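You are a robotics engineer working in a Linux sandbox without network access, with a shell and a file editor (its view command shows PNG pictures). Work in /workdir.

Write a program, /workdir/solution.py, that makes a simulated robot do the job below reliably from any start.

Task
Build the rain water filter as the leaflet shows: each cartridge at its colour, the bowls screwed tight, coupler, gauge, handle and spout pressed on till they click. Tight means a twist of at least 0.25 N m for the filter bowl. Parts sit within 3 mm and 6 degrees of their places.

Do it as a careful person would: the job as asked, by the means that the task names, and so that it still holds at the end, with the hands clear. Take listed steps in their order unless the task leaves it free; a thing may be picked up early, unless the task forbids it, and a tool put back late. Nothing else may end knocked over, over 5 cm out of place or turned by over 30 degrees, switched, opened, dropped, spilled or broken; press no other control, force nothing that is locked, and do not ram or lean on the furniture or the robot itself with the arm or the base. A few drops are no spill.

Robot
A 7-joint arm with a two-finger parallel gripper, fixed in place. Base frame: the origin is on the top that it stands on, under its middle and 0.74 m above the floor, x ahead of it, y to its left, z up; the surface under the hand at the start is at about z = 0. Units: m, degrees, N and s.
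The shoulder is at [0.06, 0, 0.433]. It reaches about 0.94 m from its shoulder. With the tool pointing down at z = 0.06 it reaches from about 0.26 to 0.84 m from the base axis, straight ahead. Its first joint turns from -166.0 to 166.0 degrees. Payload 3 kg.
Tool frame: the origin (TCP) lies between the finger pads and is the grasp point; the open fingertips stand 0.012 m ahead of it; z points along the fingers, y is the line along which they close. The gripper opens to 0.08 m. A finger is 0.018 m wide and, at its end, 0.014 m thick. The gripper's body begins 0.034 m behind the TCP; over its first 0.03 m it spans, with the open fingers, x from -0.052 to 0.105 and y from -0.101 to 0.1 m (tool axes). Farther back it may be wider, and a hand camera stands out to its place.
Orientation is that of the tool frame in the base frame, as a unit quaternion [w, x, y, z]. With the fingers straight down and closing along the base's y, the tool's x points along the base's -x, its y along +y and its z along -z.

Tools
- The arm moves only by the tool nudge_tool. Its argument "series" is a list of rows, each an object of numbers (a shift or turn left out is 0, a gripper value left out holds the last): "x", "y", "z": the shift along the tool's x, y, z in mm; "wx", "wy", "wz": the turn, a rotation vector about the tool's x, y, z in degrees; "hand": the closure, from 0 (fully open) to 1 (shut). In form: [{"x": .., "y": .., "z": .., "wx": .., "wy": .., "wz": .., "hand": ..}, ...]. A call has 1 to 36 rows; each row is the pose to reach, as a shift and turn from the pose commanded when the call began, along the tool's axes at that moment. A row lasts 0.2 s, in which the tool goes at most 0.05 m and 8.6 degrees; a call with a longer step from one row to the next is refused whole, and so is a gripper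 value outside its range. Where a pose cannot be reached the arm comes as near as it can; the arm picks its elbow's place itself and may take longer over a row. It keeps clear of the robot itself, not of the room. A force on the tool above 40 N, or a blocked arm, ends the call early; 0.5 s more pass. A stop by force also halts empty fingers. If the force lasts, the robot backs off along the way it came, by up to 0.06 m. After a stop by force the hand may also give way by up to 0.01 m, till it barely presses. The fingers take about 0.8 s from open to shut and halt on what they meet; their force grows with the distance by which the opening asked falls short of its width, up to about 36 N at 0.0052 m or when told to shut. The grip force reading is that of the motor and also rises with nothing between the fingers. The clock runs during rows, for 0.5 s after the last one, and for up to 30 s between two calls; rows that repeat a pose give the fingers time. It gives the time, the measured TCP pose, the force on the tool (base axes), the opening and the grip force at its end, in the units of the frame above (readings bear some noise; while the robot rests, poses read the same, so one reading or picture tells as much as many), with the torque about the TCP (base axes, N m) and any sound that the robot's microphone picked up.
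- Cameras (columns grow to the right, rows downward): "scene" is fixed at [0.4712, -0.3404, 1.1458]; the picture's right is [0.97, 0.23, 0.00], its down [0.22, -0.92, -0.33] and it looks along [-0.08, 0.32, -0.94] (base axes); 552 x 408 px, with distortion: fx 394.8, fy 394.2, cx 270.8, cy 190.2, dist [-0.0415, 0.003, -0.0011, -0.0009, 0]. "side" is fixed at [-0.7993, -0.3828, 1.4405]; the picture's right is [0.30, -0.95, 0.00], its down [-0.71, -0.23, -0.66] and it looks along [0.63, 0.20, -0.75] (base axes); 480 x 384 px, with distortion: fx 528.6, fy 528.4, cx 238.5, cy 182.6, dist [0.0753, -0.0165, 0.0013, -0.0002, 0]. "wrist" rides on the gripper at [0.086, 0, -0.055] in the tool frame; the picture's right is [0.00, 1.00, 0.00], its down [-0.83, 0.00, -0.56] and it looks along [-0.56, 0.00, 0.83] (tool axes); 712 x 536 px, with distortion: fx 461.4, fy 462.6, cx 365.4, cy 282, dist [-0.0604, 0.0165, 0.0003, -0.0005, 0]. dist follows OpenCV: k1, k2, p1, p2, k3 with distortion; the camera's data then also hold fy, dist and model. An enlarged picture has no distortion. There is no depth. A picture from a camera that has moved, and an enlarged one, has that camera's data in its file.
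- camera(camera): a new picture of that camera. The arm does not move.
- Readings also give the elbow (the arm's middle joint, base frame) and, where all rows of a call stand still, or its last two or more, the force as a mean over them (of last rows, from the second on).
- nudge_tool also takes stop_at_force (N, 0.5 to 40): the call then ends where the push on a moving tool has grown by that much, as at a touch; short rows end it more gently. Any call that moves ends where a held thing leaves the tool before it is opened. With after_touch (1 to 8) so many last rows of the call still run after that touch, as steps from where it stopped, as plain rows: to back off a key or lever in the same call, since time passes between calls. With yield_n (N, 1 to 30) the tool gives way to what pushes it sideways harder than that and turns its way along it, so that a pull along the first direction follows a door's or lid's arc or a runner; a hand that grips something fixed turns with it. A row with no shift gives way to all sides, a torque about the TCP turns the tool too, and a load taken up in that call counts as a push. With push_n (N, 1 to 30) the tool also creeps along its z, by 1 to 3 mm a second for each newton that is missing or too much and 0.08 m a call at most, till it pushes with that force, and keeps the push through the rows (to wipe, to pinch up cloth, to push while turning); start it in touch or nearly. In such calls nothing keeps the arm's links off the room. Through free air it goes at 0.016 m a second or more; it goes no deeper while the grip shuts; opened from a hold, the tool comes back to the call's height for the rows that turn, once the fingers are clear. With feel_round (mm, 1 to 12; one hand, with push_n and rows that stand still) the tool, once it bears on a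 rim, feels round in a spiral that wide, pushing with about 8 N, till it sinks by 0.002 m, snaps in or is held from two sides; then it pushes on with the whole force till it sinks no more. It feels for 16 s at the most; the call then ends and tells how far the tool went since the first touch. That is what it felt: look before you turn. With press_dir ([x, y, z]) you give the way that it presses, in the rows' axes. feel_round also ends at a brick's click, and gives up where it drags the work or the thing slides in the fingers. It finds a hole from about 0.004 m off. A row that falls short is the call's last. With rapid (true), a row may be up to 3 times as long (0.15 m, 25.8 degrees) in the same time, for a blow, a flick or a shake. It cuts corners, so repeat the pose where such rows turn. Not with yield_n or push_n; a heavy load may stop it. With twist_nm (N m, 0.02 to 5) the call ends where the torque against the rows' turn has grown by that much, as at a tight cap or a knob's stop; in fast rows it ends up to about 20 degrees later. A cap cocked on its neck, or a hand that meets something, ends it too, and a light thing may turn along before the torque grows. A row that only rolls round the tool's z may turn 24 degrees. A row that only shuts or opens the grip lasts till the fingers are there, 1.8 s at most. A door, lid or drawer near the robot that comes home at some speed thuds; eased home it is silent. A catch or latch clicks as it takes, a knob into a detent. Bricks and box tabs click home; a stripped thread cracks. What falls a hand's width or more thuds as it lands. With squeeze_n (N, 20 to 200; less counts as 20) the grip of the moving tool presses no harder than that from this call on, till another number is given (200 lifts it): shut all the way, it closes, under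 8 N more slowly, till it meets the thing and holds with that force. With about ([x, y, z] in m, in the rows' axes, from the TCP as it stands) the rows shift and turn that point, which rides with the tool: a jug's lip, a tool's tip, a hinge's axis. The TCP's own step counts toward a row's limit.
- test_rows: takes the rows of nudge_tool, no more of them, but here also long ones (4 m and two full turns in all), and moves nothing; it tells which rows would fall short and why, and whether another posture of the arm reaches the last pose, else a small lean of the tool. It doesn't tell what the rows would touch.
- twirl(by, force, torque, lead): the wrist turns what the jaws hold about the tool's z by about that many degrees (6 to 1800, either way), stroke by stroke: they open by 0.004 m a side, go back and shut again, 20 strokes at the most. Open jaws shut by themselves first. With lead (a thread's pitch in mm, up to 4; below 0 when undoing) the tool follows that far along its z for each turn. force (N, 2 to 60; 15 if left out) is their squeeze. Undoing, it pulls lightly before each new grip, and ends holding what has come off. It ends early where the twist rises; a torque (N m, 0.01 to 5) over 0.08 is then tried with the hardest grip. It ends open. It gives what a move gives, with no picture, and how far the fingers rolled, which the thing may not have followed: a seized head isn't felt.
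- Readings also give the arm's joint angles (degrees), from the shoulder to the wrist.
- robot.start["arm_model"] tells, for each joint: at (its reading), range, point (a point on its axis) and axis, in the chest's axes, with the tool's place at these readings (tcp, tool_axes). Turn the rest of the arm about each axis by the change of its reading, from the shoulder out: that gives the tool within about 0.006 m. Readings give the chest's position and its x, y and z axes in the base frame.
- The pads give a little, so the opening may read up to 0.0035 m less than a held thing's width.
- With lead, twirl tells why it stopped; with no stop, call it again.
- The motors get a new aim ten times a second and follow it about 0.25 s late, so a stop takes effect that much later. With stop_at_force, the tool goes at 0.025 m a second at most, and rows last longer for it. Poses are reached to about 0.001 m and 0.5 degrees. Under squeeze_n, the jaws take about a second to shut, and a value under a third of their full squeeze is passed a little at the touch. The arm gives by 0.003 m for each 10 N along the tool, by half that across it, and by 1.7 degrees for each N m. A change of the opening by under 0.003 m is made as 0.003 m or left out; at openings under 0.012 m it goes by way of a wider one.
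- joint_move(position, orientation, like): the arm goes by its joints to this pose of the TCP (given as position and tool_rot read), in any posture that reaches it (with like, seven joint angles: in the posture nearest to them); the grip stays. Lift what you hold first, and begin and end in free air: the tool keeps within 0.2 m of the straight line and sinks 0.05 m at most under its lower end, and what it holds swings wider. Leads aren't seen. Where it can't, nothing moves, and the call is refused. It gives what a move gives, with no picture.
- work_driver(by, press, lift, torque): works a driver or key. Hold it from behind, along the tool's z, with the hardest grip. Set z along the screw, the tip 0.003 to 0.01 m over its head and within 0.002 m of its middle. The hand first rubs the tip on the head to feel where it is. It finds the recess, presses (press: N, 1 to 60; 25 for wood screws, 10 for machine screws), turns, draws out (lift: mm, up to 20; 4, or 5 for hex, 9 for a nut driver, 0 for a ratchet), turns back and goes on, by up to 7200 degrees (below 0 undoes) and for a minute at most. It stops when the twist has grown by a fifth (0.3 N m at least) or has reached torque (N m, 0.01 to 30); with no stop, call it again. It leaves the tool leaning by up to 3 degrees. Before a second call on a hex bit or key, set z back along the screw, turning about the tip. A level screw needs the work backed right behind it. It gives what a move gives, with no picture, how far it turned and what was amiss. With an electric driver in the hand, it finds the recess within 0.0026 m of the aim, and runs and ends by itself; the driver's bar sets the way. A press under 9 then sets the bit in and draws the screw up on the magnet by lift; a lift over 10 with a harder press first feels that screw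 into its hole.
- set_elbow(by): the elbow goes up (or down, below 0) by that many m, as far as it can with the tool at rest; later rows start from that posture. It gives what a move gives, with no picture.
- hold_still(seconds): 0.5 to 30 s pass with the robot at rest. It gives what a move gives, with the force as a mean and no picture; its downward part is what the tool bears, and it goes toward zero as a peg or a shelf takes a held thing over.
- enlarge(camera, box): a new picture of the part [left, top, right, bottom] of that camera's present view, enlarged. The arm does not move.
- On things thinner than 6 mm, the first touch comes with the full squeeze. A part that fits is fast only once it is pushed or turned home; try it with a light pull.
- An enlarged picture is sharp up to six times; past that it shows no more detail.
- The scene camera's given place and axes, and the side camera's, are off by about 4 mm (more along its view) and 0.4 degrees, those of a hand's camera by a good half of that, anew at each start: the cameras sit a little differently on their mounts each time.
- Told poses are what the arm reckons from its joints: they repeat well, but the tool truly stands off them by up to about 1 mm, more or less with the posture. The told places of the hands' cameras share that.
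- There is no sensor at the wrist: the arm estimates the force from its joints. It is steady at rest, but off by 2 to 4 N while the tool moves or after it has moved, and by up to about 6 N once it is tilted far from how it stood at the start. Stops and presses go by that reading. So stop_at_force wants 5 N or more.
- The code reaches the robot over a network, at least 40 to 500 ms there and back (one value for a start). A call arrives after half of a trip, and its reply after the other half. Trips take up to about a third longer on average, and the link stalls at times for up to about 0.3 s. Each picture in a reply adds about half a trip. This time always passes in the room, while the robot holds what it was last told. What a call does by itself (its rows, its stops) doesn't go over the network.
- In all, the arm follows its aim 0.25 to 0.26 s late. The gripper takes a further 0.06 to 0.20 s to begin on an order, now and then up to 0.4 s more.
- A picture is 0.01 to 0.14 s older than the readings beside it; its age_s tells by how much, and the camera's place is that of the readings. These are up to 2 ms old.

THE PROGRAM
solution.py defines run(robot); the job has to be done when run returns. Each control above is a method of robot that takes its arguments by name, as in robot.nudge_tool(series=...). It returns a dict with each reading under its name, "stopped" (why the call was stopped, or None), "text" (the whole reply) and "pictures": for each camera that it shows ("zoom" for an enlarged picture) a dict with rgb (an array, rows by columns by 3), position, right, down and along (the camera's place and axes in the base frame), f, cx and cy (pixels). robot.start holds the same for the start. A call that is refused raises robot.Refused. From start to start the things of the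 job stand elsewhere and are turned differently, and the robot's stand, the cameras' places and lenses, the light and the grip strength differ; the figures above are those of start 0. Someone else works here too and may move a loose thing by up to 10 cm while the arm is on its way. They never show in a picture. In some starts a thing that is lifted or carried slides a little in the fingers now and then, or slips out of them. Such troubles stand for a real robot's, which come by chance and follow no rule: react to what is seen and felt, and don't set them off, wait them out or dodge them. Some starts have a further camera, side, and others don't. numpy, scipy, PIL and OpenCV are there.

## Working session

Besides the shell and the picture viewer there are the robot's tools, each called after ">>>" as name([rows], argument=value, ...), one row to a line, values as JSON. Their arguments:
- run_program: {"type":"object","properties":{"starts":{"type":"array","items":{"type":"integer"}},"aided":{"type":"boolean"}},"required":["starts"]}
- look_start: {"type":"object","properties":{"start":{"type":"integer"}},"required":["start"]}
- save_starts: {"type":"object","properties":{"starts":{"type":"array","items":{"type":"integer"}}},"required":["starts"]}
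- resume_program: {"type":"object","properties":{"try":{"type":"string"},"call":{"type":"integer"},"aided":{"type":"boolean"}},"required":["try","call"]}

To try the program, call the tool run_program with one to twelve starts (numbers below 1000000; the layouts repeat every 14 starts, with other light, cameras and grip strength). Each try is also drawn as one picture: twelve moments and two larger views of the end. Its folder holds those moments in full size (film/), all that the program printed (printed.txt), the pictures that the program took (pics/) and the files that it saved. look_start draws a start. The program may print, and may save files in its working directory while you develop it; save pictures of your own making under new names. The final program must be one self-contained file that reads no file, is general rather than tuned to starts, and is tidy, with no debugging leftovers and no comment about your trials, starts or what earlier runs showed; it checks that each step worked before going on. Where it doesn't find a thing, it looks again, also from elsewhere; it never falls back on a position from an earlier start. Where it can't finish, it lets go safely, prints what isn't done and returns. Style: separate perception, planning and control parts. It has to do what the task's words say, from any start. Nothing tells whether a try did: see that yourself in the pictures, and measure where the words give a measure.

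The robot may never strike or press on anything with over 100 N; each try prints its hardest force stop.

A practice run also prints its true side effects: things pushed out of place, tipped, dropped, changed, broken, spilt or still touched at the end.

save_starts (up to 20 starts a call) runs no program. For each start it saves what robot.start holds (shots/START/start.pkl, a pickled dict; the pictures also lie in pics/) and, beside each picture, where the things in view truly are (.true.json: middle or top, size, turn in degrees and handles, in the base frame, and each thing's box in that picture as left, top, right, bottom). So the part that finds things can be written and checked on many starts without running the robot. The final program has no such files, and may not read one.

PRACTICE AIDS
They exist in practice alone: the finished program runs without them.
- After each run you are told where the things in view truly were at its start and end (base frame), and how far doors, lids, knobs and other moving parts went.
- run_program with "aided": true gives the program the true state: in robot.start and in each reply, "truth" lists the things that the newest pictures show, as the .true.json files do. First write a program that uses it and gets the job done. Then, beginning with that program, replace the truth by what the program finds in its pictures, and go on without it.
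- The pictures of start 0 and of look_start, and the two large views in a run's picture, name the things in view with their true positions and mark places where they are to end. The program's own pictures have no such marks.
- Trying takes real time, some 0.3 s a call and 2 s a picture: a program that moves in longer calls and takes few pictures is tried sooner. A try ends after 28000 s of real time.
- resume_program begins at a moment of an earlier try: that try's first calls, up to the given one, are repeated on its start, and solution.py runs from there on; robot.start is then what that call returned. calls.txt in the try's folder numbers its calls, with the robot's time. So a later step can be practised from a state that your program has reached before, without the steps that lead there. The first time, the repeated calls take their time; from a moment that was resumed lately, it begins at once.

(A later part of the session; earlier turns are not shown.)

```bash
cd /workdir && (timeout 1500 python dev/t4.py 0 2 3 5 9 10 > /tmp/t4_a.txt 2>&1 &) ; cat src/j_work.py
```

```text
class Worker:
    """Looks at things, and picks, carries and places one part at a time."""

    def __init__(self, robot):
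        self.hand, self.arm, self.scene = Hand(robot), Arm(robot.start), Scene()
        self.mount, self.cast = Pose(), (0.05, -0.005)
        self.held, self.grasp = None, None  # the part in the fingers, and how it sits there
        self.strikes = 0  # the setbacks since the fingers last shut on something
        self.way_back = []  # tool poses that lead back to free air
        self.shunned = []  # postures that have failed
        self.surprised = False  # whether the arm has met something since the table was last surveyed

    def planner(self, part=None):
        return Planner(self.arm, self.scene, part or self.held, self.shunned)

    def look(self):
        """A view from where the hand is, in which the fingers and what they hold hide what is behind them."""
        jaws = fingers(round(1000 * self.hand.gap)), self.hand.tool
        view = View(self.hand.picture(), self.mount, self.cast, [jaws])
        if self.held:
            self.held.pose = self.hand.tool @ self.grasp.pose.inverse()
            view.hand.append(self.held.body)
        return view

    def carried(self):
        """Points of the hand and of what it holds, in the tool's frame; also of that part should it slide down."""
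        if not self.held:
            return hand_points()
        points = self.grasp.pose.inverse()(self.held.kind.shape.points(0.012))
        return np.concatenate([hand_points(), points, points[::2] - sag(self.held.kind) * self.hand.tool.R[2]])

    def go(self, posture):
        """Goes through free air to a posture."""
        planner, arrived = self.planner(), False
        try:
            for attempt in range(3):
                stops = planner.route(self.hand.q, posture, self.carried(), direct=attempt == 0)
                arrived = stops is not None and all(self.hand.swing(self.arm, stop) for stop in stops)
                if arrived or stops is None:
                    break
        except Bump:
            self.check_hold(True)
            self.way_back, self.surprised = [self.hand.tool.shifted(0.05 * Z)], True
            self.shunned.append(posture)
            self.retreat()
            raise
        self.check_hold()
        if not arrived:
            self.shunned.append(posture)
            raise Setback("no way there")

    def look_at(self, point, distance, seen_from=()):
        """A view of a point from about a distance, unlike those from some earlier camera poses; or None."""
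        for reach in (1.0, 1.25, 1.6):
            posture = self.planner().viewpoint(point, reach * distance, self.hand.q, self.carried(), seen_from)
            if posture is not None:
                with contextlib.suppress(Setback):
                    self.go(posture)
                    return self.look()
        return None

    def enter(self, station):
        """Goes to the top of a station, and makes sure that the arm can get down from there."""
        self.go(station.posture)
        self.way_back = [station.top]
        if not self.hand.can_follow(station.above if self.held else station.aside, station.tool, *station.work):
            self.shunned.append(station.posture)
            raise Setback("the arm cannot get down there")

    def advance(self, *poses):
        """Moves among the things, where nothing should be met."""
        arrived = self.hand.move(*poses)
        self.check_hold()
        if not arrived:
            self.shunned.append(self.hand.q)
            raise Setback("something is in the way")

    def retreat(self):
        """Goes back to free air, and nowhere lower than it is. A part that holds the hand back is let go."""
        start = self.hand.tool
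        way, self.way_back = [pose.shifted(Z * max(start.p[2] - pose.p[2], 0.0)) for pose in self.way_back], []
        if not way or self.hand.move(*way, guard=25.0, length=0.012):
            return
        up = self.hand.tool.shifted(Z * max(way[-1].p[2] - self.hand.tool.p[2], 0.02))
        if not self.hand.move(up, guard=25.0) and self.held and self.hand.tool.p[2] < start.p[2] + 0.008:
            self.check_hold()
            self.let_go()
            self.way_back = [self.hand.tool.ahead(-0.02), up]
            self.retreat()
            raise Setback("it is held fast")

    def check_hold(self, stopped=False):
        """Makes sure that the held part is still there. After a stop the fingers get the time to close on nothing."""
        if self.held and stopped:
            self.hand.call("hold_still", seconds=1.0)
        if self.held and self.hand.gap < 0.4 * self.grasp.width:
            part, self.held = self.held, None
            self.scene.lose(part, self.hand.tool.p * (1, 1, 0))
            raise Setback("it has slipped out of the fingers")

    def sight(self, part, station, views):
        """The station for the part as some views show it, the newest last."""
        views = [view for view in views if self.scene.shows(view, part)]
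        if not views:
            return station
        pose = self.scene.find_again(views, part, len(views) == 1)
        if pose is None:
            self.scene.lose(part, part.centre)
            raise Setback("it is not where it was")
        part.pose = pose
        pose = part.kind.nearest(pose, station.pose)
        distance, angle = pose.gap_to(station.pose)
        tool, grasp = pose @ station.grasp.pose, station.grasp
        if distance > 0.012 or angle > 12 or (distance > 0.002 and np.isinf(self.planner(part).hand_costs(
                tool.R[None], tool.p[None], grasp.opening, min(grasp.slack, PICK_SLACK))[0])):
            raise Setback("it lies otherwise than it seemed")
        return station.at(pose)

    def grip(self, part, station):
        """Shuts the fingers on the part, which they centre between them."""
        grasp = station.grasp
        self.hand.shut()
        if not 0.7 * grasp.width - 0.001 < self.hand.gap < grasp.width + 0.003:
            gap = self.hand.gap
            self.hand.open_to(grasp.opening)
            self.shunned.append(self.hand.q)
            raise Setback(f"the fingers closed to {1000 * gap:.0f} mm")
        off = station.tool.inverse()(self.hand.tool.p)
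        self.held, self.grasp, self.strikes = part, grasp.moved_to(grasp.pose @ Pose(off * (1, 0, 1))), 0

    def pick(self, part, station):
        """Takes the part and lifts it to free air."""
        grasp = station.grasp
        self.hand.open_to(grasp.opening)
        if not any(self.scene.in_sight(pose @ CAMERA, part) for pose in (station.top, station.aside.shifted(0.04 * Z))):
            view = self.look_at(part.centre, 0.25)
            station = self.sight(part, station, [view] if view else [])
        self.enter(station)
        first = self.look()
        station = self.sight(part, station, [first])
        tips = station.aside(fingers(round(1000 * grasp.opening)).corners)[:, 2].min()
        clear = np.clip(part.pose(part.kind.shape.corners)[:, 2].max() + 0.012 - tips, 0.03, station.rise)
        self.advance(station.top, station.aside.shifted(clear * Z))
        station = self.sight(part, station, [first, self.look()])
        self.way_back = [station.aside, station.top]
        if grasp.slack:
            self.advance(station.aside.shifted(clear * Z), station.tool.shifted(0.005 * Z))
            if not self.hand.move(station.tool.shifted(-0.0005 * Z), guard=Hand.TOUCH, length=0.001):
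                self.hand.shift(0.0003 * Z)
        else:
            self.advance(station.aside.shifted(clear * Z), station.aside, station.tool)
        self.grip(part, station)
        self.scene.note_socket(part)
        part.fixed, self.way_back = False, [station.above, station.top]
        self.hand.move(station.tool.shifted(0.022 * Z), guard=32.0)
        self.retreat()
        self.check_hold()

    def look_at_held(self):
        """A view, from which the held part's place in the fingers is brought up to date."""
        view, tool, part = self.look(), self.hand.tool, self.held
        view.hand.pop()
        fit = fit_held(view, part, tool)
        if fit.support > Scene.LIKELY:
            part.pose = fit.pose
            self.grasp = self.grasp.moved_to(fit.pose.inverse() @ tool)
        view.hand.append(part.body)
        return view

    def hover(self, station, height, locate):
        """Brings the held part to a height over its goal, which views locate; returns the station as corrected."""
        self.enter(station)
        views, planned = [], station
        for attempt in range(5):
            views.append(self.look_at_held())
            goal = self.held.kind.nearest(locate(views[-2:]), planned.pose)
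            station = planned.at(goal, self.grasp.in_line_with(planned.grasp, self.held.kind))
            distance, angle = station.tool.gap_to(planned.tool)
            if distance > 0.015 or angle > 10:
                raise Setback("it has shifted in the fingers")
            aim = station.tool.shifted(Z * min(height, station.rise))
            self.way_back = [station.above, station.top]
            distance, angle = self.hand.tool.gap_to(aim)
            self.advance(*[station.above] * (attempt == 0), aim)
            if attempt and distance < 0.0015 and angle < 1.2:
                break
        return station

    def let_go(self, opening=None):
        part, self.held = self.held, None
        part.pose = self.hand.tool @ self.grasp.pose.inverse()
        self.hand.open_to(opening or self.grasp.opening)

    def release(self, station, opening=None):
        """Lets go of the held part where it is, and goes back to free air without catching it."""
        part = self.held
        self.let_go(opening)
        caught = not self.grasp.slack and catches(self.hand.tool(open_hand(self.hand.gap)), *part.body)
        aside = self.hand.tool.ahead(-max(station.back, BACK_OFF * caught))
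        self.way_back = [aside, aside.shifted(Z * station.rise)]
        self.retreat()
        if self.hand.heard("pop"):
            self.scene.lose(part, part.centre * (1, 1, 0))
            raise Setback("it has been pulled out again")

    def lower(self, station, height, locate):
        """Lowers the held part from a height over its goal till it touches.

        Returns the station as corrected, the force in free air, and how far the part may have slid down unseen:
        of a bowl, the camera sees little but the sides.
        """
        unseen = (self.held.kind is BOWL) * abs(station.pose.axis[2]) * sag(BOWL)
        station = self.hover(station, height + unseen, locate)
        free = self.hand.force
        self.hand.sounds.clear()
        self.hand.move(station.tool.shifted(-0.003 * Z), guard=Hand.TOUCH, length=0.001 + unseen / 40)
        self.check_hold()
        return station, free, unseen

    def put_down(self, station):
        """Sets the held part on the table, or into its hole. One that touches early has to be looked for afterwards."""
        part, depth = self.held, max(self.scene.level(station.pose.p[None])[0] - station.pose.p[2], 0.0)
        station, free, unseen = self.lower(station, depth + 0.015, lambda views: station.pose)
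        if depth > 0.008 and self.hand.tool.p[2] > station.tool.p[2] + 0.006:
            self.hand.feel_for_hole()
        self.hand.relax(free)
        early = self.hand.tool.p[2] - station.tool.p[2]
        if early > 0.006 + (depth < 0.008) * sag(part.kind):
            self.surprised = True
            raise Setback("the place for it is taken")
        self.release(station)
        part.pose = station.pose
        if part.kind.leans(part.pose) or early > 0.006 + unseen:
            self.scene.lose(part, part.centre)

    def lay_down(self):
        """Lowers the held part right where the hand is, till it meets something, and lets it go."""
        part, start = self.held, self.hand.tool
        self.way_back = [start]
        self.hand.move(start.shifted(-Z * start.p[2]), guard=Hand.TOUCH)
        self.let_go()
        self.scene.lose(part, part.centre * (1, 1, 0))
        self.retreat()

    def rake(self, part, station):
        """Cages a small part in the bore of the held coupler and draws it along the station's work."""
        def locate(views):
            fit = self.scene.fit_resting(views, part.kind, part.pose, (part, self.held))
            part.pose = fit.pose if fit.support > Scene.SURE else part.pose
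            return station.pose.shifted(part.centre - centre)

        centre = part.centre
        entry = self.hover(station, 0.0, locate)
        way = [entry.tool.shifted(pose.p - station.tool.p) for pose in station.work]
        way_in, way_out = way[:len(way) // 2], way[len(way) // 2:]
        for pose in way_in:
            self.way_back.insert(0, self.hand.tool)
            self.advance(pose)
        if not self.hand.move(way_out[0], guard=Hand.TOUCH, length=0.001):
            way_out = [pose.shifted(Z * (self.hand.tool.p[2] + 0.0005 - pose.p[2])) for pose in way_out]
        self.hand.move(*way_out[1:], length=0.004)
        drawn = (self.hand.tool.p - way_out[0].p) * (1, 1, 0)
        part.pose, part.doubtful = part.pose.shifted(drawn - RAKE_PLAY * unit(drawn)), True
        left = way_in[:int(np.argmin([pose.gap_to(self.hand.tool)[0] for pose in way_out[::-1]]))]
        self.way_back = [self.hand.tool.shifted(Z * (RAKE_ABOVE + RAKE_BELOW)), *left[::-1], entry.tool, entry.above]
        self.retreat()
        self.check_hold()

    def push(self, part, station):
        """Pushes a loose part along the station's work with the shut fingers. It has to be looked for afterwards."""
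        self.hand.open_to(0.0)
        self.enter(station)
        self.way_back = [station.aside, station.top]
        self.advance(station.aside.shifted(0.01 * Z))
        self.hand.move(station.aside, station.tool, guard=Hand.TOUCH, length=0.002)
        self.hand.move(*station.work[-1:], length=0.004)
        self.scene.lose(part, self.hand.tool.p * (1, 1, 0))
        back = self.hand.tool.shifted(0.006 * unit(station.tool.p - station.work[-1].p))
        self.way_back = [back, back.shifted(Z * station.rise)]
        self.retreat()

    def come_to(self, station, kind, locate, height=0.0):
        """Brings the open hand to a height over a station at the manifold; returns the station as corrected."""
        self.hand.open_to(station.grasp.opening)
        self.enter(station)
        station = station.at(kind.nearest(locate([self.look()]), station.pose))
        self.way_back = [station.aside, station.top]
        self.advance(station.top, station.aside.shifted(height * Z), station.tool.shifted(height * Z))
        return station

    def clicked(self):
        return self.hand.heard("snap", "click")

    def drive_home(self, seat, home, free):
        """Presses till the tool is at a height, with a click if the seat has one; tells whether that came about."""
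        done = False
        for push in seat.pushes:
            if not done:
                self.hand.press(free, push, home - 0.006, lambda: self.clicked() and self.hand.tool.p[2] < home + 0.001)
                done = self.clicked() if seat.clicks else self.hand.tool.p[2] < home + 0.002
        self.hand.relax(free)
        return done

    def misses(self, seat, station, free, entered):
        """Feels for the seat with the held part; tells whether that has stayed outside. A bowl is judged by feel."""
        sank = self.hand.feel_for_hole()
        if seat.kind is not BOWL:
            self.hand.press(free, 0.8 * seat.pushes[0], entered, self.clicked)
        self.check_hold()
        high = self.hand.tool.p[2] > entered + 0.0005
        if self.clicked() or seat.kind is BOWL:
            return high and not (sank or self.clicked())
        self.look_at_held()
        off = self.held.pose.p - station.pose.p
        return (high and off[2] > seat.depth - seat.proud - 0.002) or np.linalg.norm(off[:2]) > 0.005

    def insert(self, seat, station, locate):
        """Sets the held part into its seat and presses it home; tells whether it is felt or heard to be there."""
        depth = seat.depth - seat.proud
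        station, free, _ = self.lower(station, depth + 0.008, locate)
        hand, home = self.hand, station.tool.p[2]
        entered = home + depth - 0.0025
        if hand.tool.p[2] > entered:
            hand.press(free, min(seat.pushes[0], 10.0), entered)
        if hand.tool.p[2] > entered and not self.clicked() and self.misses(seat, station, free, entered):
            hand.relax(free)
            raise Setback("it does not go in")
        done = self.drive_home(seat, home, free)
        if seat.clicks and not done:
            raise Setback("it does not click")
        self.release(station)
        return done

    def press_again(self, seat, part, station, locate):
        """Grips a part that sits high in its seat and presses it hard; tells whether it is felt or heard to be home."""
        station = self.come_to(station, part.kind, locate)
        self.grip(part, station)
        free = self.hand.force
        self.hand.sounds.clear()
        self.hand.press(free, seat.pushes[-1], station.tool.p[2] - seat.depth, self.clicked)
        self.hand.relax(free)
        self.release(station)
        return self.clicked() or not seat.clicks

    def hang_seal(self, station, locate):
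        """Sets the held seal on top of its boss, and lets it go so that it hangs round the boss."""
        station, free, _ = self.lower(station, 0.026, locate)
        if self.hand.tool.p[2] > station.tool.p[2] + 0.005:
            raise Setback("it does not get down to the boss")
        self.hand.relax(free)
        self.release(station, station.grasp.width + 0.0044)

    def press_seal(self, seat, station, locate):
        """Slides a seal down its boss with the fingertips; tells whether they got down to its seat."""
        station = self.come_to(station, SEAL, locate, seat.depth + 0.006)
        free = self.hand.force
        self.hand.move(station.tool.shifted(-0.001 * Z), guard=Hand.TOUCH, length=0.001)
        done = self.drive_home(seat, station.tool.p[2], free)
        self.way_back = [station.above, station.top]
        self.retreat()
        return done

    def tighten(self, station):
        """Turns the gripped bowl on by single degrees; tells whether it then stands against a firm twist."""
        self.hand.shut()
        for _ in range(14):
            if self.hand.twist(self.hand.tool, station.pose.p, 1.2) or np.linalg.norm(self.hand.force) > 25.0:
                self.hand.open_to(station.grasp.opening)
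                raise Setback("the twist cannot be felt in this posture")
            if self.hand.reading["torque"][2] > TIGHT:
                return True
        return False

    def screw(self, station, locate):
        """Turns a bowl down its thread with a light grip, stroke by stroke; tells whether it has come tight."""
        hand, stroke, tight = self.hand, 15 * len(station.work), False
        station = self.come_to(station, BOWL, locate)
        axle = station.pose.p
        for _ in range(1400 // stroke):
            if hand.tool.gap_to(station.tool)[0] > 0.0008:
                self.advance(station.tool)
            hand.shut(20.0)
            if abs(hand.gap - station.grasp.width) > 0.004:
                hand.open_to(station.grasp.opening)
                raise Setback("the fingers do not find the bowl")
            tight = hand.twist(station.tool, axle, stroke, THREAD_PITCH, twist_nm=0.5) and self.tighten(station)
            angle = station.tool.gap_to(hand.tool)[1]
            hand.open_to(station.grasp.opening)
            hand.twist(station.tool.turned(turn(Z, -angle), axle), axle, -angle, THREAD_PITCH)
            if tight:
                break
        self.retreat()
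        return tight
```

```bash
cd /workdir && cat src/g_scene.py src/i_hand.py
```

```text
def brightness(view, points):
    """The log brightness of those points that a view shows."""
    rows, columns, _ = view.cells(view.project(points[view.visible(points)]))
    return np.log(view.rgb[rows, columns].mean(-1) + 8.0)


def dial_turned(view, pose, screens=()):
    """The gauge's pose, turned about its axis so that the coloured arcs of its dial lie as a view shows them."""
    def features(tints):
        slope = ndimage.gaussian_filter1d(tints, 4, axis=-2, order=1, mode="wrap")
        return np.concatenate([tints - tints.mean(-2, keepdims=True), 30 * slope], -1) * (1, 2, 1, 2)

    drawn = np.zeros((360, 2))
    for start, end, tint in DIAL_ARCS:
        drawn[np.arange(start, end)] = tint
    ring = np.array([DIAL_RADIUS * heading(angle + 0.5) + DIAL_HEIGHT * Z for angle in range(360)])
    shown = ndimage.minimum_filter1d(view.visible(pose(ring), screens), 15, mode="wrap")
    if shown.mean() < 0.5 or unit(view.pose.p - pose.p) @ pose.axis < 0.25:
        return pose
    shifts = np.array([(x, y, 0) for x, y in itertools.product(steps(-0.0015, 0.0015, 0.0005), repeat=2)])
    pixels = view.project(pose(ring + shifts[:, None])).astype(np.float32)
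    seen = features(cv2.remap(view.tints(), pixels, None, cv2.INTER_LINEAR)) * shown[:, None]
    turned = np.array([np.roll(features(drawn), angle, 0) * shown[:, None] for angle in range(360)])
    seen, turned = seen.reshape(len(shifts), -1), unit(turned.reshape(360, -1))
    likeness = unit(seen) @ turned.T
    merit = likeness * np.linalg.norm(seen, axis=1, keepdims=True)
    best = np.unravel_index(merit.argmax(), merit.shape)
    return pose @ Pose(R=turn(Z, best[1])) if likeness[best] > 0.55 else pose


def fit_held_bowl(view, pose, tool):
    """Where a bowl sits in the fingers. What shows through its glass misleads, so a great shift needs strong proof."""
    eye = pose.inverse()(view.pose.p)
    shape = BOWL_END_ON if np.hypot(*eye[:2]) < 0.04 and eye[2] > 0.14 else BOWL.shape
    fits = {EdgeFitter([view], shape, pose, doubt((slide, 0.0005, slide), (0.4, swing, 0.4)), tool).run(2000): handicap
            for slide, swing, handicap in ((0.0015, 2, 0.0), (0.003, 5, 0.02), (0.008, 15, 0.15))}
    return max(fits, key=lambda fit: fit.support - fits[fit])


def fit_held(view, part, tool):
    """Where a part sits in the fingers: it may have slid along the pads, mostly lengthwise, and turned between them."""
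    def fit_about(pose, slide, swing, tries):
        return EdgeFitter([view], shape, pose, doubt((slide, 0.0005, slide), (twist, swing, twist)), tool).run(tries)

    def evidence(fit):
        """The edges that are met, less those that are not. Edges across the part tell the most about a slide."""
        sighting = Sighting(view, shape, fit.pose, (), 0.0003)
        across = np.minimum(np.abs(unit(sighting.slope) @ fit.pose.axis) / 0.4, 1) ** 2
        return (1 + 1.5 * across) @ (sighting.trust(0.0) - 0.35), len(across)

    if part.kind is BOWL:
        return fit_held_bowl(view, part.pose, tool)
    shape, twist = part.kind.shape, 0.7 if part.kind.round else 2.5
    low, high = shape.bounds[:, 2] - part.pose.inverse()(tool.p)[2]
    fits = [fit_about(part.pose, 0.0015, 2.0, 500), fit_about(part.pose, 0.006, 10.0, 4000)]
    fits += [fit_about(part.pose.ahead(-slid), 0.002, 3.0, 500)
             for slid in steps(-0.048, 0.048, 0.006) if low - 0.004 < slid < high + 0.008 and abs(slid) > 0.004]
    sums, counts = np.array([evidence(fit) for fit in fits]).T
    merits = sums / (counts.max() + 6) + 0.4 * np.array([fit.support for fit in fits])
    fit = fit_about(fits[merits.argmax()].pose, 0.003, 5.0, 1500) if merits.max() > merits[0] + 0.055 else fits[0]
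    return Fit(dial_turned(view, fit.pose), fit.support) if part.kind is GAUGE else fit


class Scene:
    """What is known of the table and of the things on it."""

    FURNITURE = {MANIFOLD: DECK, HOLDER: HOLDER_TOP, RACK: 0.01, BOARD: 0.002}
    PLAIN_TO_SEE, SURE, LIKELY = 0.62, 0.5, 0.38  # shares of edges that are met

    def __init__(self):
        self.things, self.table = [Thing(STAND, Pose(), fixed=True)], None
        self.lost_at, self.mishaps = [], 0  # where parts have been lost, and how many in all
        self.refuted = []  # parts that may have been seen amiss, and are not to be found like that again
        self.sockets = {}  # for a kind of part, its hole in the block of fittings
        self.random = np.random.default_rng(0)

    def of(self, kind):
        return [thing for thing in self.things if thing.kind is kind]

    @property
    def manifold(self):
        return self.of(MANIFOLD)[0]

    @property
    def ledge(self):
        """The corners of the ledge along the table's far edge."""
        near, far = sorted((self.table[[0, 1]], self.table[[3, 2]]), key=lambda edge: np.linalg.norm(edge.mean(0)))
        return np.concatenate([far, (far + LEDGE_WIDTH * unit(near - far))[::-1]])

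    def missing(self):
        return [kind for kind, count in PARTS.items() if len(self.of(kind)) < count]

    def loose_near(self, point, distance):
        return [thing for thing in self.things if thing.kind in PARTS and not thing.fixed
                and np.linalg.norm(thing.centre - point) < distance + thing.kind.shape.size]

    def lose(self, part, place):
        self.things = [thing for thing in self.things if thing is not part]
        self.lost_at.append(place)
        self.mishaps += 1

    def with_things(self, more):
        scene = copy.copy(self)
        scene.things = self.things + more
        return scene

    def covers(self, views, but=()):
        return [Cover(view, [thing for thing in self.things if thing not in but], self.table) for view in views]

    def screens(self, point, but=()):
        """The bodies that may hide something at a point."""
        return [thing.body for thing in self.things if thing not in but
                and np.linalg.norm(thing.centre - point) < thing.kind.shape.size + 0.15]

    def on_table(self, points, slack):
        """Which points lie over the table, clear of its edge and near enough to matter."""
        local = (points - self.table.mean(0)) @ unit(self.table[[1, 3]] - self.table[0]).T
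        return (np.abs(local) < TABLE_TOP[2, :2] - 0.01 + slack).all(1) & (np.hypot(*points.T[:2]) < 1.1)

    def level(self, points):
        """The height of the top that things at these points would rest on."""
        heights = np.zeros(len(points))
        for kind, top in ((RACK, RACK_TOP), (HOLDER, HOLDER_TOP), (MANIFOLD, DECK)):
            for thing in self.of(kind):
                heights[(np.abs(thing.pose.inverse()(points)) < kind.shape.bounds[1])[:, :2].all(1)] = top
        return heights

    def holes(self, kind):
        """The upright poses that the block of fittings and the manifold offer a part."""
        places = [holder.pose @ Pose((HOLDER_PITCH * x, HOLDER_PITCH * y, HOLDER_TOP - kind.stem))
                  for holder in self.of(HOLDER) for x, y in itertools.product((-1, 0, 1), repeat=2)]
        if self.mishaps and self.manifold.fixed:
            places += [(self.manifold.pose @ seat.pose).shifted(Z * height) for step in LEAFLET for seat in step
                       for height in steps(0, seat.depth, 0.009) if seat.kind is kind]
        return [place @ Pose(R=turn(Z, yaw)) for place in places for yaw in range(0, 1 if kind.round else 360, 15)]

    def find_furniture(self, views):
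        """Finds the table and the big things, and brings the views into line with them."""
        if self.table is None:
            self.table = Plan(self.covers(views), 0.0).table_corners()
        self.things = [thing for thing in self.things if thing.fixed or thing.kind in PARTS]
        for kind, height in self.FURNITURE.items():
            if not self.of(kind):
                score, pose = Plan(self.covers(views), height).match(kind)
                spread = doubt(np.array([0.025, 0.025, 0]) * kind.shape.size, (0, 0, 2))
                fit = max((EdgeFitter(views, kind.shape, pose @ Pose(R=turn(Z, yaw)), spread).run(800)
                           for yaw in (0, 180)), key=lambda fit: fit.support)
                if score > 0.3 and fit.support > 0.25:
                    self.things.append(Thing(kind, fit.pose))
        fit_mount(views, [thing for thing in self.things if thing.kind in self.FURNITURE], doubt(0, (0.01, 0.2, 0.2)))
        return all(map(self.of, self.FURNITURE))

    def candidates(self, views, kind, allowed, known=(), keep=12, leaning=False):
        """Fits of a kind that the views suggest, the best first. Known things are those that are looked for anew."""
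        seeds = self.holes(kind) + [thing.pose for thing in known]
        seeds = [pose for pose in seeds if allowed(pose(kind.shape.centre)[None], 0.0)[0]]
        search = PaintSearch(kind, self.covers(views, known), self.random)
        found = search.run(kind.rests, allowed, self.level, seeds, keep)
        poses = [pose for score, pose in found if score > 0.25] + seeds * (kind is GAUGE)
        for centre in [pose(kind.shape.centre) for pose in poses if kind is PLUG]:
            if all(pose.axis[2] < 0.99 or np.linalg.norm(pose(kind.shape.centre) - centre) > 0.01 for pose in poses):
                poses.append(search.polish(Pose([*centre[:2], *self.level(centre[None])]))[1])
        fits = [self.fit_resting(views, kind, pose, known) for pose in poses]
        if leaning and all(fit.support < self.PLAIN_TO_SEE for fit in fits):
            found = found[:3] + search.run(kind.leanings, allowed, self.level, [], 5, 6000)[:3]
            fits += [self.fit_leaning(views, kind, pose, known)
                     for pose in [thing.pose for thing in known] + [pose for score, pose in found if score > 0.15]]
        return sorted((fit for fit in fits if fit.support > self.LIKELY), key=lambda fit: -(
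            fit.support + 0.5 * search.score(fit.pose)[0] + 0.1 * (fit.pose.axis[2] > 0.99 or kind.leans(fit.pose))))

    def settled(self, kind, pose):
        """A pose, brought to rest on the top beneath it or in a hole of that, if it nearly does."""
        over = pose(kind.shape.points(kind.shape.size / 20))[:, 2].min() - self.level(pose(kind.shape.centre)[None])[0]
        over = min(over, over + kind.stem, key=abs)
        return pose.shifted(-Z * over) if abs(over) < 0.004 else pose

    def fit_resting(self, views, kind, pose, known=(), tries=200):
        """A fit near a pose. A rest of the part stays one, and a pose that is askew in a hole keeps its depth."""
        if kind.leans(pose) and kind.stem and pose.axis[2] > 0.99:
            pose, spread = self.settled(kind, pose), doubt((0.002, 0.002, 0.0003), 3)
        elif kind.leans(pose):
            spread = doubt(0.002, 3)
        else:
            pose = self.settled(kind, pose)
            turns = (0.5, 0.5, 4) if abs(pose.axis[2]) < 0.99 else (0, 0, 4 * (not kind.round))
            spread = doubt((0.002, 0.002, 0.0003), turns)
        return EdgeFitter(views, kind.shape, pose, spread, screens=self.screens(pose.p, known)).run(tries)

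    def fit_leaning(self, views, kind, pose, known=()):
        """A fit, about a pose, of a part that may lean on something. Its freedom counts against it."""
        frame = Pose(pose(kind.shape.centre), axes_about(pose(kind.shape.centre) - views[-1].pose.p))
        spread = doubt((0.0025, 0.0025, 0.008), 12)
        fit = EdgeFitter(views, kind.shape, pose, spread, frame, self.screens(pose.p, known)).run(6000)
        sunk = fit.pose(kind.shape.points(kind.shape.size / 20))[:, 2].min() < -0.004
        return Fit(fit.pose, fit.support - 0.12 if kind.leans(fit.pose) and not sunk else 0.0)

    def overlaps(self, kind, pose, but=()):
        points = pose(kind.shape.points(kind.shape.size / 6))
        return any((shape.distance(other.inverse()(points)) < -0.003).mean() > 0.03 or
                   (shape is kind.shape and np.linalg.norm(other(shape.centre) - pose(shape.centre)) < 0.02)
                   for shape, other in self.screens(pose.p, but) if shape is not HOLDER.shape)

    def find_parts(self, views):
        """Adds the missing parts that the views show: first the plain cases, then the doubtful ones."""
        for least, leaning in ((self.SURE, False), (self.SURE, False), (self.LIKELY, False), (self.SURE, True)):
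            for kind in self.missing():
                for fit in self.candidates(views, kind, self.on_table, leaning=leaning):
                    part = Thing(kind, fit.pose)
                    needed = self.PLAIN_TO_SEE if any(map(part.lies_like, self.refuted)) else least
                    if kind in self.missing() and fit.support > needed and not self.overlaps(kind, fit.pose):
                        part.doubtful = (fit.support < self.SURE + 0.05 or kind is CARTRIDGE or leaning
                                         or sum(self.shows(view, part) for view in views) < 2)
                        self.things.append(part)
                        self.study(views, part)

    def note_socket(self, part):
        """Remembers the hole in which the gauge or the spout stands: they do not stand well anywhere else."""
        if part.kind in (GAUGE, SPOUT) and part.pose.axis[2] > 0.99 and part.pose.p[2] < HOLDER_TOP - 0.008:
            if self.level(part.pose.p[None])[0] == HOLDER_TOP:
                self.sockets[part.kind] = Pose(part.pose.p)

    def study(self, views, thing):
        """Notes what a part's shape does not tell: a cartridge's shade, and how the gauge's dial is turned."""
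        self.note_socket(thing)
        if thing.kind is CARTRIDGE:
            thing.shade = self.shade(views, thing)
        if thing.kind is GAUGE:
            for view in sorted(views, key=lambda view: -view.pixel_size(thing.centre)):
                thing.pose = dial_turned(view, thing.pose, self.screens(thing.centre, [thing]))

    def shows(self, view, thing):
        """Whether most of a thing would be in a view."""
        points = thing.pose(thing.kind.shape.points(thing.kind.shape.size / 4))
        return view.visible(points, self.screens(thing.centre, [thing])).mean() > 0.5

    def in_sight(self, camera, thing):
        """Whether a thing lies near the middle of the picture of a camera at a pose."""
        return angle_between(camera.axis, thing.centre - camera.p) < 24

    def find_again(self, views, part, thorough):
        """The pose of a part near where it was, or None. A thorough look also tries other ways for it to lie."""
        def near(points, slack):
            return np.linalg.norm(points - centre, axis=1) < 0.03 + slack

        kind, centre = part.kind, part.centre
        fit = self.fit_resting(views, kind, part.pose, [part])
        if thorough or fit.support < self.SURE:
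            fits = [other for other in self.candidates(views, kind, near, [part], keep=6, leaning=True)
                    if not self.overlaps(kind, other.pose, [part])]
            if fits and fits[0].support > fit.support + (0.2 if fit.support > self.PLAIN_TO_SEE else 0.05):
                fit = fits[0]
        if fit.support < self.LIKELY:
            return None
        if kind is GAUGE:
            pose = Pose(fit.pose.p, turn_onto(part.pose.axis, fit.pose.axis) @ part.pose.R)
            return dial_turned(views[-1], pose, self.screens(centre, [part]))
        return kind.nearest(fit.pose, part.pose) if kind.round else fit.pose

    def confirm(self, view, part):
        """Keeps or drops a doubtful part by a near view of its place."""
        if self.shows(view, part):
            pose, part.doubtful = self.find_again([view], part, True), False
            if pose is None:
                self.things.remove(part)
            else:
                part.pose = pose
                self.study([view], part)

    def refresh(self, views):
        """Drops the loose parts that the views show to be gone, and adds those that they show anew."""
        for thing in [thing for thing in self.things if thing.kind in PARTS and not thing.fixed]:
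            showing = [view for view in views if self.shows(view, thing)]
            if showing and self.fit_resting(showing, thing.kind, thing.pose, [thing]).support < 0.3:
                self.things.remove(thing)
        self.find_parts(views)

    def calibrate(self, near, far):
        """The camera's mount, from near views of the furniture; all views and the furniture are set right with it."""
        mount, furniture = Pose(), [thing for thing in self.things if thing.kind in self.FURNITURE]
        for view in near + far:
            view.adjust(mount, view.cast)
        self.manifold.pose = EdgeFitter(near, *self.manifold.body, doubt((0.004, 0.004, 0), (0, 0, 0.7))).run().pose
        mount = fit_mount(near, [self.manifold], doubt(0.003, 0.4))
        for view in near + far:
            view.adjust(mount, view.cast)
        for thing in furniture:
            if thing is not self.manifold:
                thing.pose = EdgeFitter(near + far, *thing.body, doubt((0.004, 0.004, 0), (0, 0, 1.5))).run().pose
        self.manifold.fixed = True
        return mount

    def correction(self, views, thing, point, held=None):
        """The small move that takes a fixed thing, about a point, to where near views show it."""
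        spread = doubt((0.001, 0.001, 0.0005), 0.15 if thing.kind is MANIFOLD else (0.7, 0.7, 0))
        screens = [other.body for other in self.things
                   if other not in (thing, held) and other.fixed and other.kind in PARTS]
        fit = EdgeFitter(views, *thing.body, spread, Pose(point), screens).run(400)
        return fit.pose @ thing.pose.inverse() if fit.support > 0.25 else Pose()

    def seating(self, view, part, place, depth):
        """The pose in which a view shows a part to sit at or above its place, or None. A seal may sit tilted."""
        def height(pose):
            return (pose(part.kind.shape.centre) - place(part.kind.shape.centre))[2]

        correction = self.correction([view], self.manifold, place.p)
        place = correction @ place
        screens = [(shape, pose.shifted(-0.0015 * Z)) for shape, pose in self.screens(place.p, [part])]
        spread = doubt((0.0005, 0.0005, 0.002), (1.0, 1.0, 0 if part.kind.round else 3))
        guesses = [(place.shifted(Z * lift), spread) for lift in steps(0, depth, 0.006)]
        guesses += [(place.shifted(0.008 * Z) @ Pose(R=turn(heading(angle), 17)), doubt(0.002, (4, 4, 0)))
                    for angle in range(0, 360, 45) if part.kind is SEAL]
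        fits = [EdgeFitter([view], part.kind.shape, *guess, screens=screens, least_seen=0.25).run(300)
                for guess in guesses]
        fit = max(fits, key=lambda fit: fit.support - 4 * abs(height(fit.pose)))
        return correction.inverse() @ fit.pose if fit.support > self.LIKELY else None

    def shade(self, views, thing):
        """How bright the side of a cartridge is, against the table about it."""
        points, normals, _ = thing.kind.shape.surface(0.004)
        side = normals[:, :2] @ np.ones(2) != 0
        side &= (points * normals).sum(1) > 0.015
        points, normals = thing.pose(points[side]), normals[side] @ thing.pose.R.T
        shades = []
        for view in views:
            own = brightness(view, points[(unit(view.pose.p - points) * normals).sum(1) > 0.15])
            table = np.log(view.rgb[view.paints[TABLE] > 150].mean(-1) + 8.0)
            if len(own) and len(table):
                shades += list(own - np.median(table))
        return np.median(shades) if shades else 0.0

    def label_shades(self, views):
        """How bright the colour label at each boss is, against the deck beside it."""
        patch = np.array([(x, y, DECK) for x in steps(-0.016, 0.016, 0.004) for y in (-0.002, 0.0, 0.002)])
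        shades = []
        for x in BOSS_X:
            pairs = [[brightness(view, self.manifold.pose(patch + (x + shift, LABEL_Y, 0))) for shift in (0, 0.047)]
                     for view in views]
            shades.append(np.median([np.median(label) - np.median(deck)
                                     for label, deck in pairs if len(label) and len(deck)]))
        return shades


# ======================================================================================
# Control: the robot's calls, the handling of one part, and the job as a whole
# ======================================================================================

class Setback(Exception):
    """A step has not gone as planned."""


class Refusal(Setback):
    """The robot has refused a call."""


class Bump(Setback):
    """The arm has met something where the air was thought to be free."""


class Hand:
    """The robot's calls, with its last readings and the sounds that it has heard."""

    GIVE_ALONG, GIVE_ACROSS = 0.0003, 0.00015  # how far the arm yields to each newton
    TOUCH, BUMP = 6.0, 11.0  # forces that end a move

    def __init__(self, robot):
        self.robot, self.reading, self.sounds = robot, robot.start, []

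    def call(self, name, **arguments):
        try:
            reply = getattr(self.robot, name)(**arguments)
        except self.robot.Refused as refused:
            raise Refusal(f"{name} was refused: {refused}") from refused
        if "joint angles" in reply:
            self.reading = reply
        if reply.get("heard"):
            self.sounds.append(str(reply["heard"]))
        return reply

    @property
    def tool(self):
        return Pose.of_reading(self.reading)

    @property
    def q(self):
        return np.array(self.reading["joint angles"], float)

    @property
    def gap(self):
        return self.reading["finger_gap"]

    @property
    def force(self):
        return np.array(self.reading["ft_force"], float)

    def heard(self, *sounds):
        return any(sound in heard for sound in sounds for heard in self.sounds)

    def rows(self, poses, origin=None):
        back = (origin or self.tool).inverse()
        return [dict(zip(("x", "y", "z", "wx", "wy", "wz"), map(float, [*(1000 * step.p), *rotation_vector(step.R)])))
                for step in (back @ pose for pose in poses)]

    def way(self, poses, length, angle=6.0):
        return [pose for start, end in zip([self.tool, *poses], poses) for pose in start.line_to(end, length, angle)]

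    def can_follow(self, *poses):
        return not self.call("test_rows", series=self.rows(self.way(poses, 0.03, 15)[:36])).get("would fall short")

    def move(self, *poses, guard=BUMP, length=0.008):
        """Goes straight through some poses and stops at a rise in force; tells whether it got there."""
        way = self.way(poses, length)
        for first in range(0, len(way), 34):
            some = way[first:first + 34]
            if self.call("nudge_tool", series=self.rows(some + some[-1:]), stop_at_force=guard)["stopped"]:
                return False
        distance, angle = self.tool.gap_to(poses[-1])
        return distance < 0.002 + guard * self.GIVE_ALONG and angle < 2.5

    def swing(self, arm, goal, halvings=2):
        """Goes to a posture by the joints, in pieces short enough for their way to be known."""
        start = self.q
        pieces = int(np.abs(goal - start)[:6].max() / 55) + 1
        for q in np.linspace(start, goal, pieces + 1)[1:]:
            pose = arm.tool(q)
            try:
                reply = self.call("joint_move", position=list(map(float, pose.p)), orientation=pose.quaternion(),
                                  like=list(map(float, q)))
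            except Refusal:
                if not (halvings and all(self.swing(arm, stop, halvings - 1) for stop in ((self.q + q) / 2, q))):
                    return False
            else:
                if reply["stopped"]:
                    raise Bump("the arm was stopped on its way")
        return True

    def open_to(self, gap):
        """Sets the opening, again if a stop has halted the fingers."""
        for _ in range(3 * (abs(gap - self.gap) > 0.0015)):
            if not self.call("nudge_tool", series=[{"hand": float(1 - gap / JAW_RANGE)}])["stopped"]:
                break

    def shut(self, squeeze=200.0):
        self.call("nudge_tool", series=[{"hand": 1.0}] * 3, squeeze_n=squeeze)

    def give(self, force):
        """How far the arm yields to a force."""
        axis = self.tool.axis
        return self.GIVE_ACROSS * force + (self.GIVE_ALONG - self.GIVE_ACROSS) * axis * (axis @ force)

    def shift(self, by):
        """A short, slow shift of the aim, for work in touch."""
        self.call("nudge_tool", series=self.rows(self.way([self.tool.shifted(by)], 0.0005) + [self.tool.shifted(by)]))

    def press(self, free, limit, floor, done=lambda: False):
        """Presses straight down till the push stays at a limit, it is done, or the tool is at a floor.

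        The force is reckoned from its reading in free air. Sideways force is given way to.
        """
        for _ in range(24):
            load, height = self.force - free, self.tool.p[2]
            if done() or height < floor:
                break
            sideways = load * (1, 1, 0) * max(1 - 3.0 / max(np.linalg.norm(load[:2]), 1e-6), 0)
            more = np.clip(limit + 1.0 - load[2], 0, 10)
            self.shift(self.give(0.7 * sideways - more * Z) if load[2] > 3 or load[2] + more > limit
                       else self.give(0.7 * sideways) - 0.002 * Z)
            if load[2] > limit - 3 and height - self.tool.p[2] < 0.0002:
                break

    def feel_for_hole(self):
        """Feels round while it presses down lightly; tells whether what it holds has found a hole."""
        down = (-Z @ self.tool.R).tolist()
        reply = self.call("nudge_tool", series=[{}] * 3, push_n=8.0, feel_round=4.0, press_dir=down)
        return "sank" in (reply["stopped"] or "")

    def relax(self, free):
        """Takes the load off the tool, by halves so that it does not come to pull."""
        for _ in range(5):
            if np.linalg.norm(self.force - free) > 4.0:
                self.shift(self.give(0.55 * (self.force - free)))

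    def twist(self, start, axle, angle, lead=0.0, **stops):
        """Turns clockwise from a pose about an upright axle, sinking by a lead each turn; tells if it was stopped."""
        arc = [start.turned(turn(Z, -part), axle).shifted(-Z * lead * part / 360) for part in steps(0, angle, 5.0)[1:]]
        return bool(self.call("nudge_tool", series=self.rows(arc, start), **stops)["stopped"])

    def picture(self):
        height, width = 536, 712
        return self.call("enlarge", camera="wrist", box=[0, 0, width, height])["pictures"]["zoom"]
```

```bash
cd /workdir && cat dev/build.py dev/tail.py; cat /tmp/x.py; ls runs/046_start105 | head -30; tail -5 runs/046_start105/calls.txt; head -3 runs/046_start105/calls.txt; cat runs/046_start105/log.txt | tail -30
```

```text
"""build.py final | dev [until=NAME] [resume=runs/X/state_N.pkl] [extra=file]"""
import pickle,sys,glob,base64,re
o=dict(a.split('=',1) for a in sys.argv[2:]); s=''.join(open(f).read().rstrip('\n')+'\n\n\n' for f in sorted(glob.glob('/workdir/src/*.py'))).rstrip('\n')+'\n'
if sys.argv[1]=='dev':
    r=(int(re.search(r'state_(\d+)',o['resume']).group(1)),base64.b64encode(open(o['resume'],'rb').read()).decode(),base64.b64encode(pickle.dumps({k:v for k,v in pickle.load(open('/workdir/shots/5/start.pkl','rb')).items() if k in('arm_model','chest position')})).decode()) if 'resume' in o else None
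    s+=open('/workdir/dev/tail.py').read()+'UNTIL=%r\nRESUME=%r\n'%(o.get('until'),r)+(open(o['extra']).read() if 'extra' in o else '')
open('/workdir/solution.py','w').write(s); compile(s,'s','exec')


# ---- development only ----
import pickle, io, time, traceback, base64, sys
np.set_printoptions(suppress=True, linewidth=200, precision=4)
_NAMED = {k.name: k for k in list(globals().values()) if isinstance(k, Kind)}
_NAMED.update({"seat " + s.name: s for step in LEAFLET for s in step})
_NAMED.update({k: v for k, v in list(globals().items()) if isinstance(v, type) and v.__module__ == Pose.__module__})
_IDS = {id(v): k for k, v in _NAMED.items()}
class _P(pickle.Pickler):
    def persistent_id(s, o): return _IDS.get(id(o))
class _U(pickle.Unpickler):
    def persistent_load(s, k): return _NAMED[k]
def _dumps(o):
    f = io.BytesIO(); _P(f).dump(o); return f.getvalue()
def _loads(b): return _U(io.BytesIO(b)).load()
class Spy:
    def __init__(s, robot, first=0): s.robot = robot; s.Refused = robot.Refused; s.n = first; s.start = robot.start; s.f = open('calls.pkl', 'wb'); s.t0 = time.time()
    def __getattr__(s, name):
        def f(**kw):
            s.n += 1
            try: r = getattr(s.robot, name)(**kw)
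            except s.Refused as e:
                pickle.dump((s.n, name, kw, {'refused': str(e)}), s.f); _log('refused', name, str(e)[:80]); raise
            q = dict(r)
            if name == 'enlarge':
                z = dict(r['pictures']['zoom']); z['rgb'] = cv2.imencode('.png', z['rgb'])[1].tobytes(); q['pictures'] = {'zoom': z}
            pickle.dump((s.n, name, kw, q), s.f); s.f.flush()
            if r.get('stopped') or r.get('heard'): _log(name, 'STOP', str(r.get('stopped'))[:70], r.get('heard'), 'F', r.get('ft_force'), 'p', r.get('position'))
            return r
        return f
_S = {}
def _log(*a):
    if 'spy' in _S: print('%4d %4.0f' % (_S['spy'].n, time.time() - _S['spy'].t0), *a, file=_S['log'], flush=True)
_print = print
def print(*a, **k):
    if 'file' not in k: _log('>>', *a)
    _print(*a, **k)
def _trace(owner, name, show):
    inner = owner[name] if isinstance(owner, dict) else getattr(owner, name)
    def f(*a, **k):
        r = inner(*a, **k)
        try: _log(name, show(r, *a, **k))
        except Exception as e: _log(name, 'show failed', e)
        return r
    owner.__setitem__(name, f) if isinstance(owner, dict) else setattr(owner, name, f)
def _d(a, b):
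    d = a.inverse() @ b; return '%s %s' % ((d.p * 1000).round(1), rotation_vector(d.R).round(1))
def _st(s): return s and 'cost %.1f tilt %.0f w %.0f pitch %.0f p %s q %s' % (s.cost, angle_between(s.tool.axis, -Z), s.grasp.width * 1000, s.grasp.pitch, (s.tool.p * 1000).round(), s.posture.round())
_trace(globals(), 'fit_held', lambda r, v, p, t: '%s %.2f d %s %s' % (p.kind.name, r.support, ((r.pose.p - p.pose.p) @ t.R * 1000).round(1), (rotation_vector(r.pose.R @ p.pose.R.T) @ t.R).round(1)))
_trace(Scene, 'correction', lambda r, s, v, t, p, h=None: '%s %s %s' % (t.kind.name, ((r(p) - p) * 1000).round(2), rotation_vector(r.R).round(2)))
_trace(Scene, 'find_again', lambda r, s, v, p, th: '%s %s' % (p.kind.name, r and '%s d %s tilt %.0f' % ((r.p * 1000).round(1), ((r.p - p.pose.p) * 1000).round(1), angle_between(r.axis, Z))))
_trace(Scene, 'calibrate', lambda r, s, *a: _d(Pose(), r) + ' manifold %s %.2f' % (s.manifold.pose.p, bearing(s.manifold.pose.R[:, 0])))
_trace(Scene, 'find_parts', lambda r, s, v: 'missing %s' % [k.name for k in s.missing()])
_trace(Scene, 'seating', lambda r, s, v, p, pl, *a: '%s %s' % (p.kind.name, r and (round((r(p.kind.shape.centre)-pl(p.kind.shape.centre))[2] * 1000, 1), round(angle_between(r.axis, Z)))))
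_trace(Scene, 'study', lambda r, s, v, t: '%s %s doubt %s shade %.2f' % (t.kind.name, (t.centre * 1000).round(), t.doubtful, t.shade))
_trace(Hand, 'twist', lambda r, s, st, ax, a, *b, **k: '%.0f %s Tz %.2f F %s off %s' % (a, r, s.reading['torque'][2], s.force, ((s.tool.p - ax)[:2] * 1000).round(1)))
_trace(Worker, 'enter', lambda r, s, st: _st(st))
_trace(Hand, 'shut', lambda r, s, *a: 'gap %.1f force %s' % (s.gap * 1000, s.reading['grip_force']))
_trace(Hand, 'press', lambda r, s, free, limit, floor, *a: 'limit %s load %s over floor %.1f' % (limit, (s.force - free).round(1), (s.tool.p[2] - floor) * 1000))
_look = Worker.look
def _look2(s):
    v = _look(s); pickle.dump((s.hand.robot.n, _dumps(_state(s))), _S['looks']); _S['looks'].flush(); return v
Worker.look = _look2
def _state(job): return {k: v for k, v in job.__dict__.items() if k != 'hand'}
_attempt = Job.attempt
def _attempt2(s, name, *a):
    import resource; _log('=====', name, '[%d MB]' % (resource.getrusage(0).ru_maxrss // 1024)); open('state_%04d.pkl' % s.hand.robot.n, 'wb').write(_dumps(_state(s)))
    if UNTIL and name.startswith(UNTIL): s.finish = lambda: None; raise SystemExit
    return _attempt(s, name, *a)
Job.attempt = _attempt2
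_init = Job.__init__
def _init2(s, robot):
    if RESUME: robot.start = dict(_loads(base64.b64decode(RESUME[2])), **robot.start)
    _init(s, robot)
    if RESUME: s.__dict__.update(_loads(base64.b64decode(RESUME[1]))); s.hand.call('hold_still', seconds=0.5); s.scene.__dict__.setdefault('refuted', [])
Job.__init__ = _init2
_run = run
def run(robot):
    _S.update(spy=Spy(robot, RESUME[0] if RESUME else 0), log=open('log.txt', 'w'), looks=open('looks.pkl', 'wb'))
    try: _run(_S['spy'])
    except SystemExit: pass
    except Exception: print(traceback.format_exc()[-900:])
    _log('end')

def _hang(s,station,locate):
    station=s.hover(station,0.026,locate)
    off=s.hand.tool.R[:,0]*[1,1,0]*0.007
    s.hand.move(station.tool.shifted(off+0.026*Z),station.tool.shifted(off+0.002*Z),guard=6)
    part=s.held; s.release(station,0.009); s.scene.lose(part,part.centre); s.search()
    open('state_%04d.pkl' % s.hand.robot.n, 'wb').write(_dumps(_state(s)))
    seal=[t for t in s.scene.of(SEAL) if not t.fixed][0]
    G=[Grasp(tips_at(-0.006*Z,p),0.0594,abs(p)/15,opening=0.07,slack=0.001,inserts=False) for p in range(-45,46,15)]
    st=s.planner(seal).reach(G,SEAL.alike(seal.pose)); print(_st(st), st.tool.R[:,1])
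    s.hand.open_to(0.07); s.enter(st); s.look(); s.advance(st.aside); s.look()
    s.hand.open_to(0.055); print(s.hand.gap,s.hand.reading['grip_force']); s.look()
    print(s.hand.move(st.tool.shifted(0.018*Z),guard=20,length=0.002), s.hand.gap,s.hand.reading['grip_force']); s.look()
    s.hand.open_to(0.046); print(s.hand.gap,s.hand.reading['grip_force']); s.look()
    print(s.hand.move(st.tool.shifted(0.06*Z),guard=20), s.hand.gap,s.hand.reading['grip_force']); s.look()
    s.hand.shut(20); print(s.hand.gap,s.hand.reading['grip_force']); s.look()
    s.hand.shut(); print(s.hand.gap,s.hand.reading['grip_force']); s.look()
    s.finish=lambda:None; raise SystemExit
Worker.hang_seal=_hang
calls.pkl
calls.txt
film
film.png
log.txt
looks.pkl
pics
printed.txt
solution.py
state_0242.pkl
state_0280.pkl
295 594.8 s enlarge
296 598.1 s nudge_tool
297 598.3 s enlarge
298 599.6 s nudge_tool
299 599.8 s enlarge
1 1.6 s nudge_tool
2 4.0 s joint_move
3 6.2 s joint_move
 242    1 ===== seal 2 [114 MB]
 246    5 enter cost 0.2 tilt 0 w 5 pitch 0 p [369. 157.  28.] q [  28.    7.   -1.  164.    1.    9. -101.]
 247    7 find_again seal [348.3 139.9  16. ] d [ 0.3 -0.4  0.3] tilt 0
 249   10 find_again seal [348.4 139.9  16. ] d [ 0.1 -0.   0. ] tilt 0
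 252   14 shut gap 4.6 force 40.8
 257   24 refused joint_move it found no way there; nothing moved
 260   27 refused joint_move it found no way there; nothing moved
 264   33 enter cost 1.6 tilt 0 w 5 pitch 0 p [214. 147.  70.] q [ 24.  11.  29. 159. 153. -12.  79.]
 265   34 fit_held seal 0.72 d [ 0.  -0.3  0.1] [-0.1  0.1 -0. ]
 265   34 correction manifold [ 0.5  -0.39  0.02] [-0.04  0.12 -0.01]
 267   40 fit_held seal 0.70 d [-1.1  0.5  0.7] [-0.2 -0.1  0.1]
 267   40 correction manifold [ 0.49 -0.45 -0.09] [-0.02  0.18 -0.  ]
 276   57 find_parts missing ['seal']
 278   62 study seal [216. 119.  48.] doubt True shade 0.00
 278   62 find_parts missing []
 280   66 find_again seal [216.5 118.8  51.4] d [ 0.1 -0.3  6. ] tilt 21
 280   66 study seal [217. 119.  53.] doubt False shade 0.00
 280   66 >> cost 3.0 tilt 21 w 59 pitch 0 p [219. 118.  57.] q [  15.   21.    1.  151. -157.  -27.    7.] [-0.2237 -0.9745 -0.0175]
 286   73 enter cost 3.0 tilt 21 w 59 pitch 0 p [219. 118.  57.] q [  15.   21.    1.  151. -157.  -27.    7.]
 290   78 >> 0.0577 18.9
 292   82 >> True 0.0577 19.1
 294   84 >> 0.0575 39.8
 296   86 nudge_tool STOP stopped in row 4: the held thing left the tool; the commanded pose is  None F [0.1, -0.4, 0.8] p [0.2178, 0.1183, 0.0962]
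 296   86 >> False 0.0437 0.0
 298   89 shut gap 0.0 force 26.6
 298   89 >> 0.0 26.6
 300   90 shut gap 0.0 force 26.4
 300   90 >> 0.0 26.4
 301   91 end
```

```bash
cd /workdir && python dev/build.py dev until="cartridge" resume=runs/046_start105/state_0280.pkl && grep -n "Seat(" src/c_kit.py; cat /tmp/t4_a.txt | tail
```

```text
213:    return [Seat(f"{kind.name} {number}", kind, (x, 0), *heights, **more) for number, x in enumerate(BOSS_X, 1)]
218:STRAINER_SEAT = Seat("strainer", STRAINER, INLET, 62, 72)
221:    [Seat("coupler", COUPLER, INLET, 50, 74, clicks=True),
222:     Seat("gauge", GAUGE, GAUGE_PORT, 42, 58, clicks=True, yaw=180)],
223:    [Seat("spout", SPOUT, SPOUT_PORT, 44, 62, clicks=True, yaw=90),
224:     Seat("handle", HANDLE, TAP_STEM, 52, 64, clicks=True)]]
```

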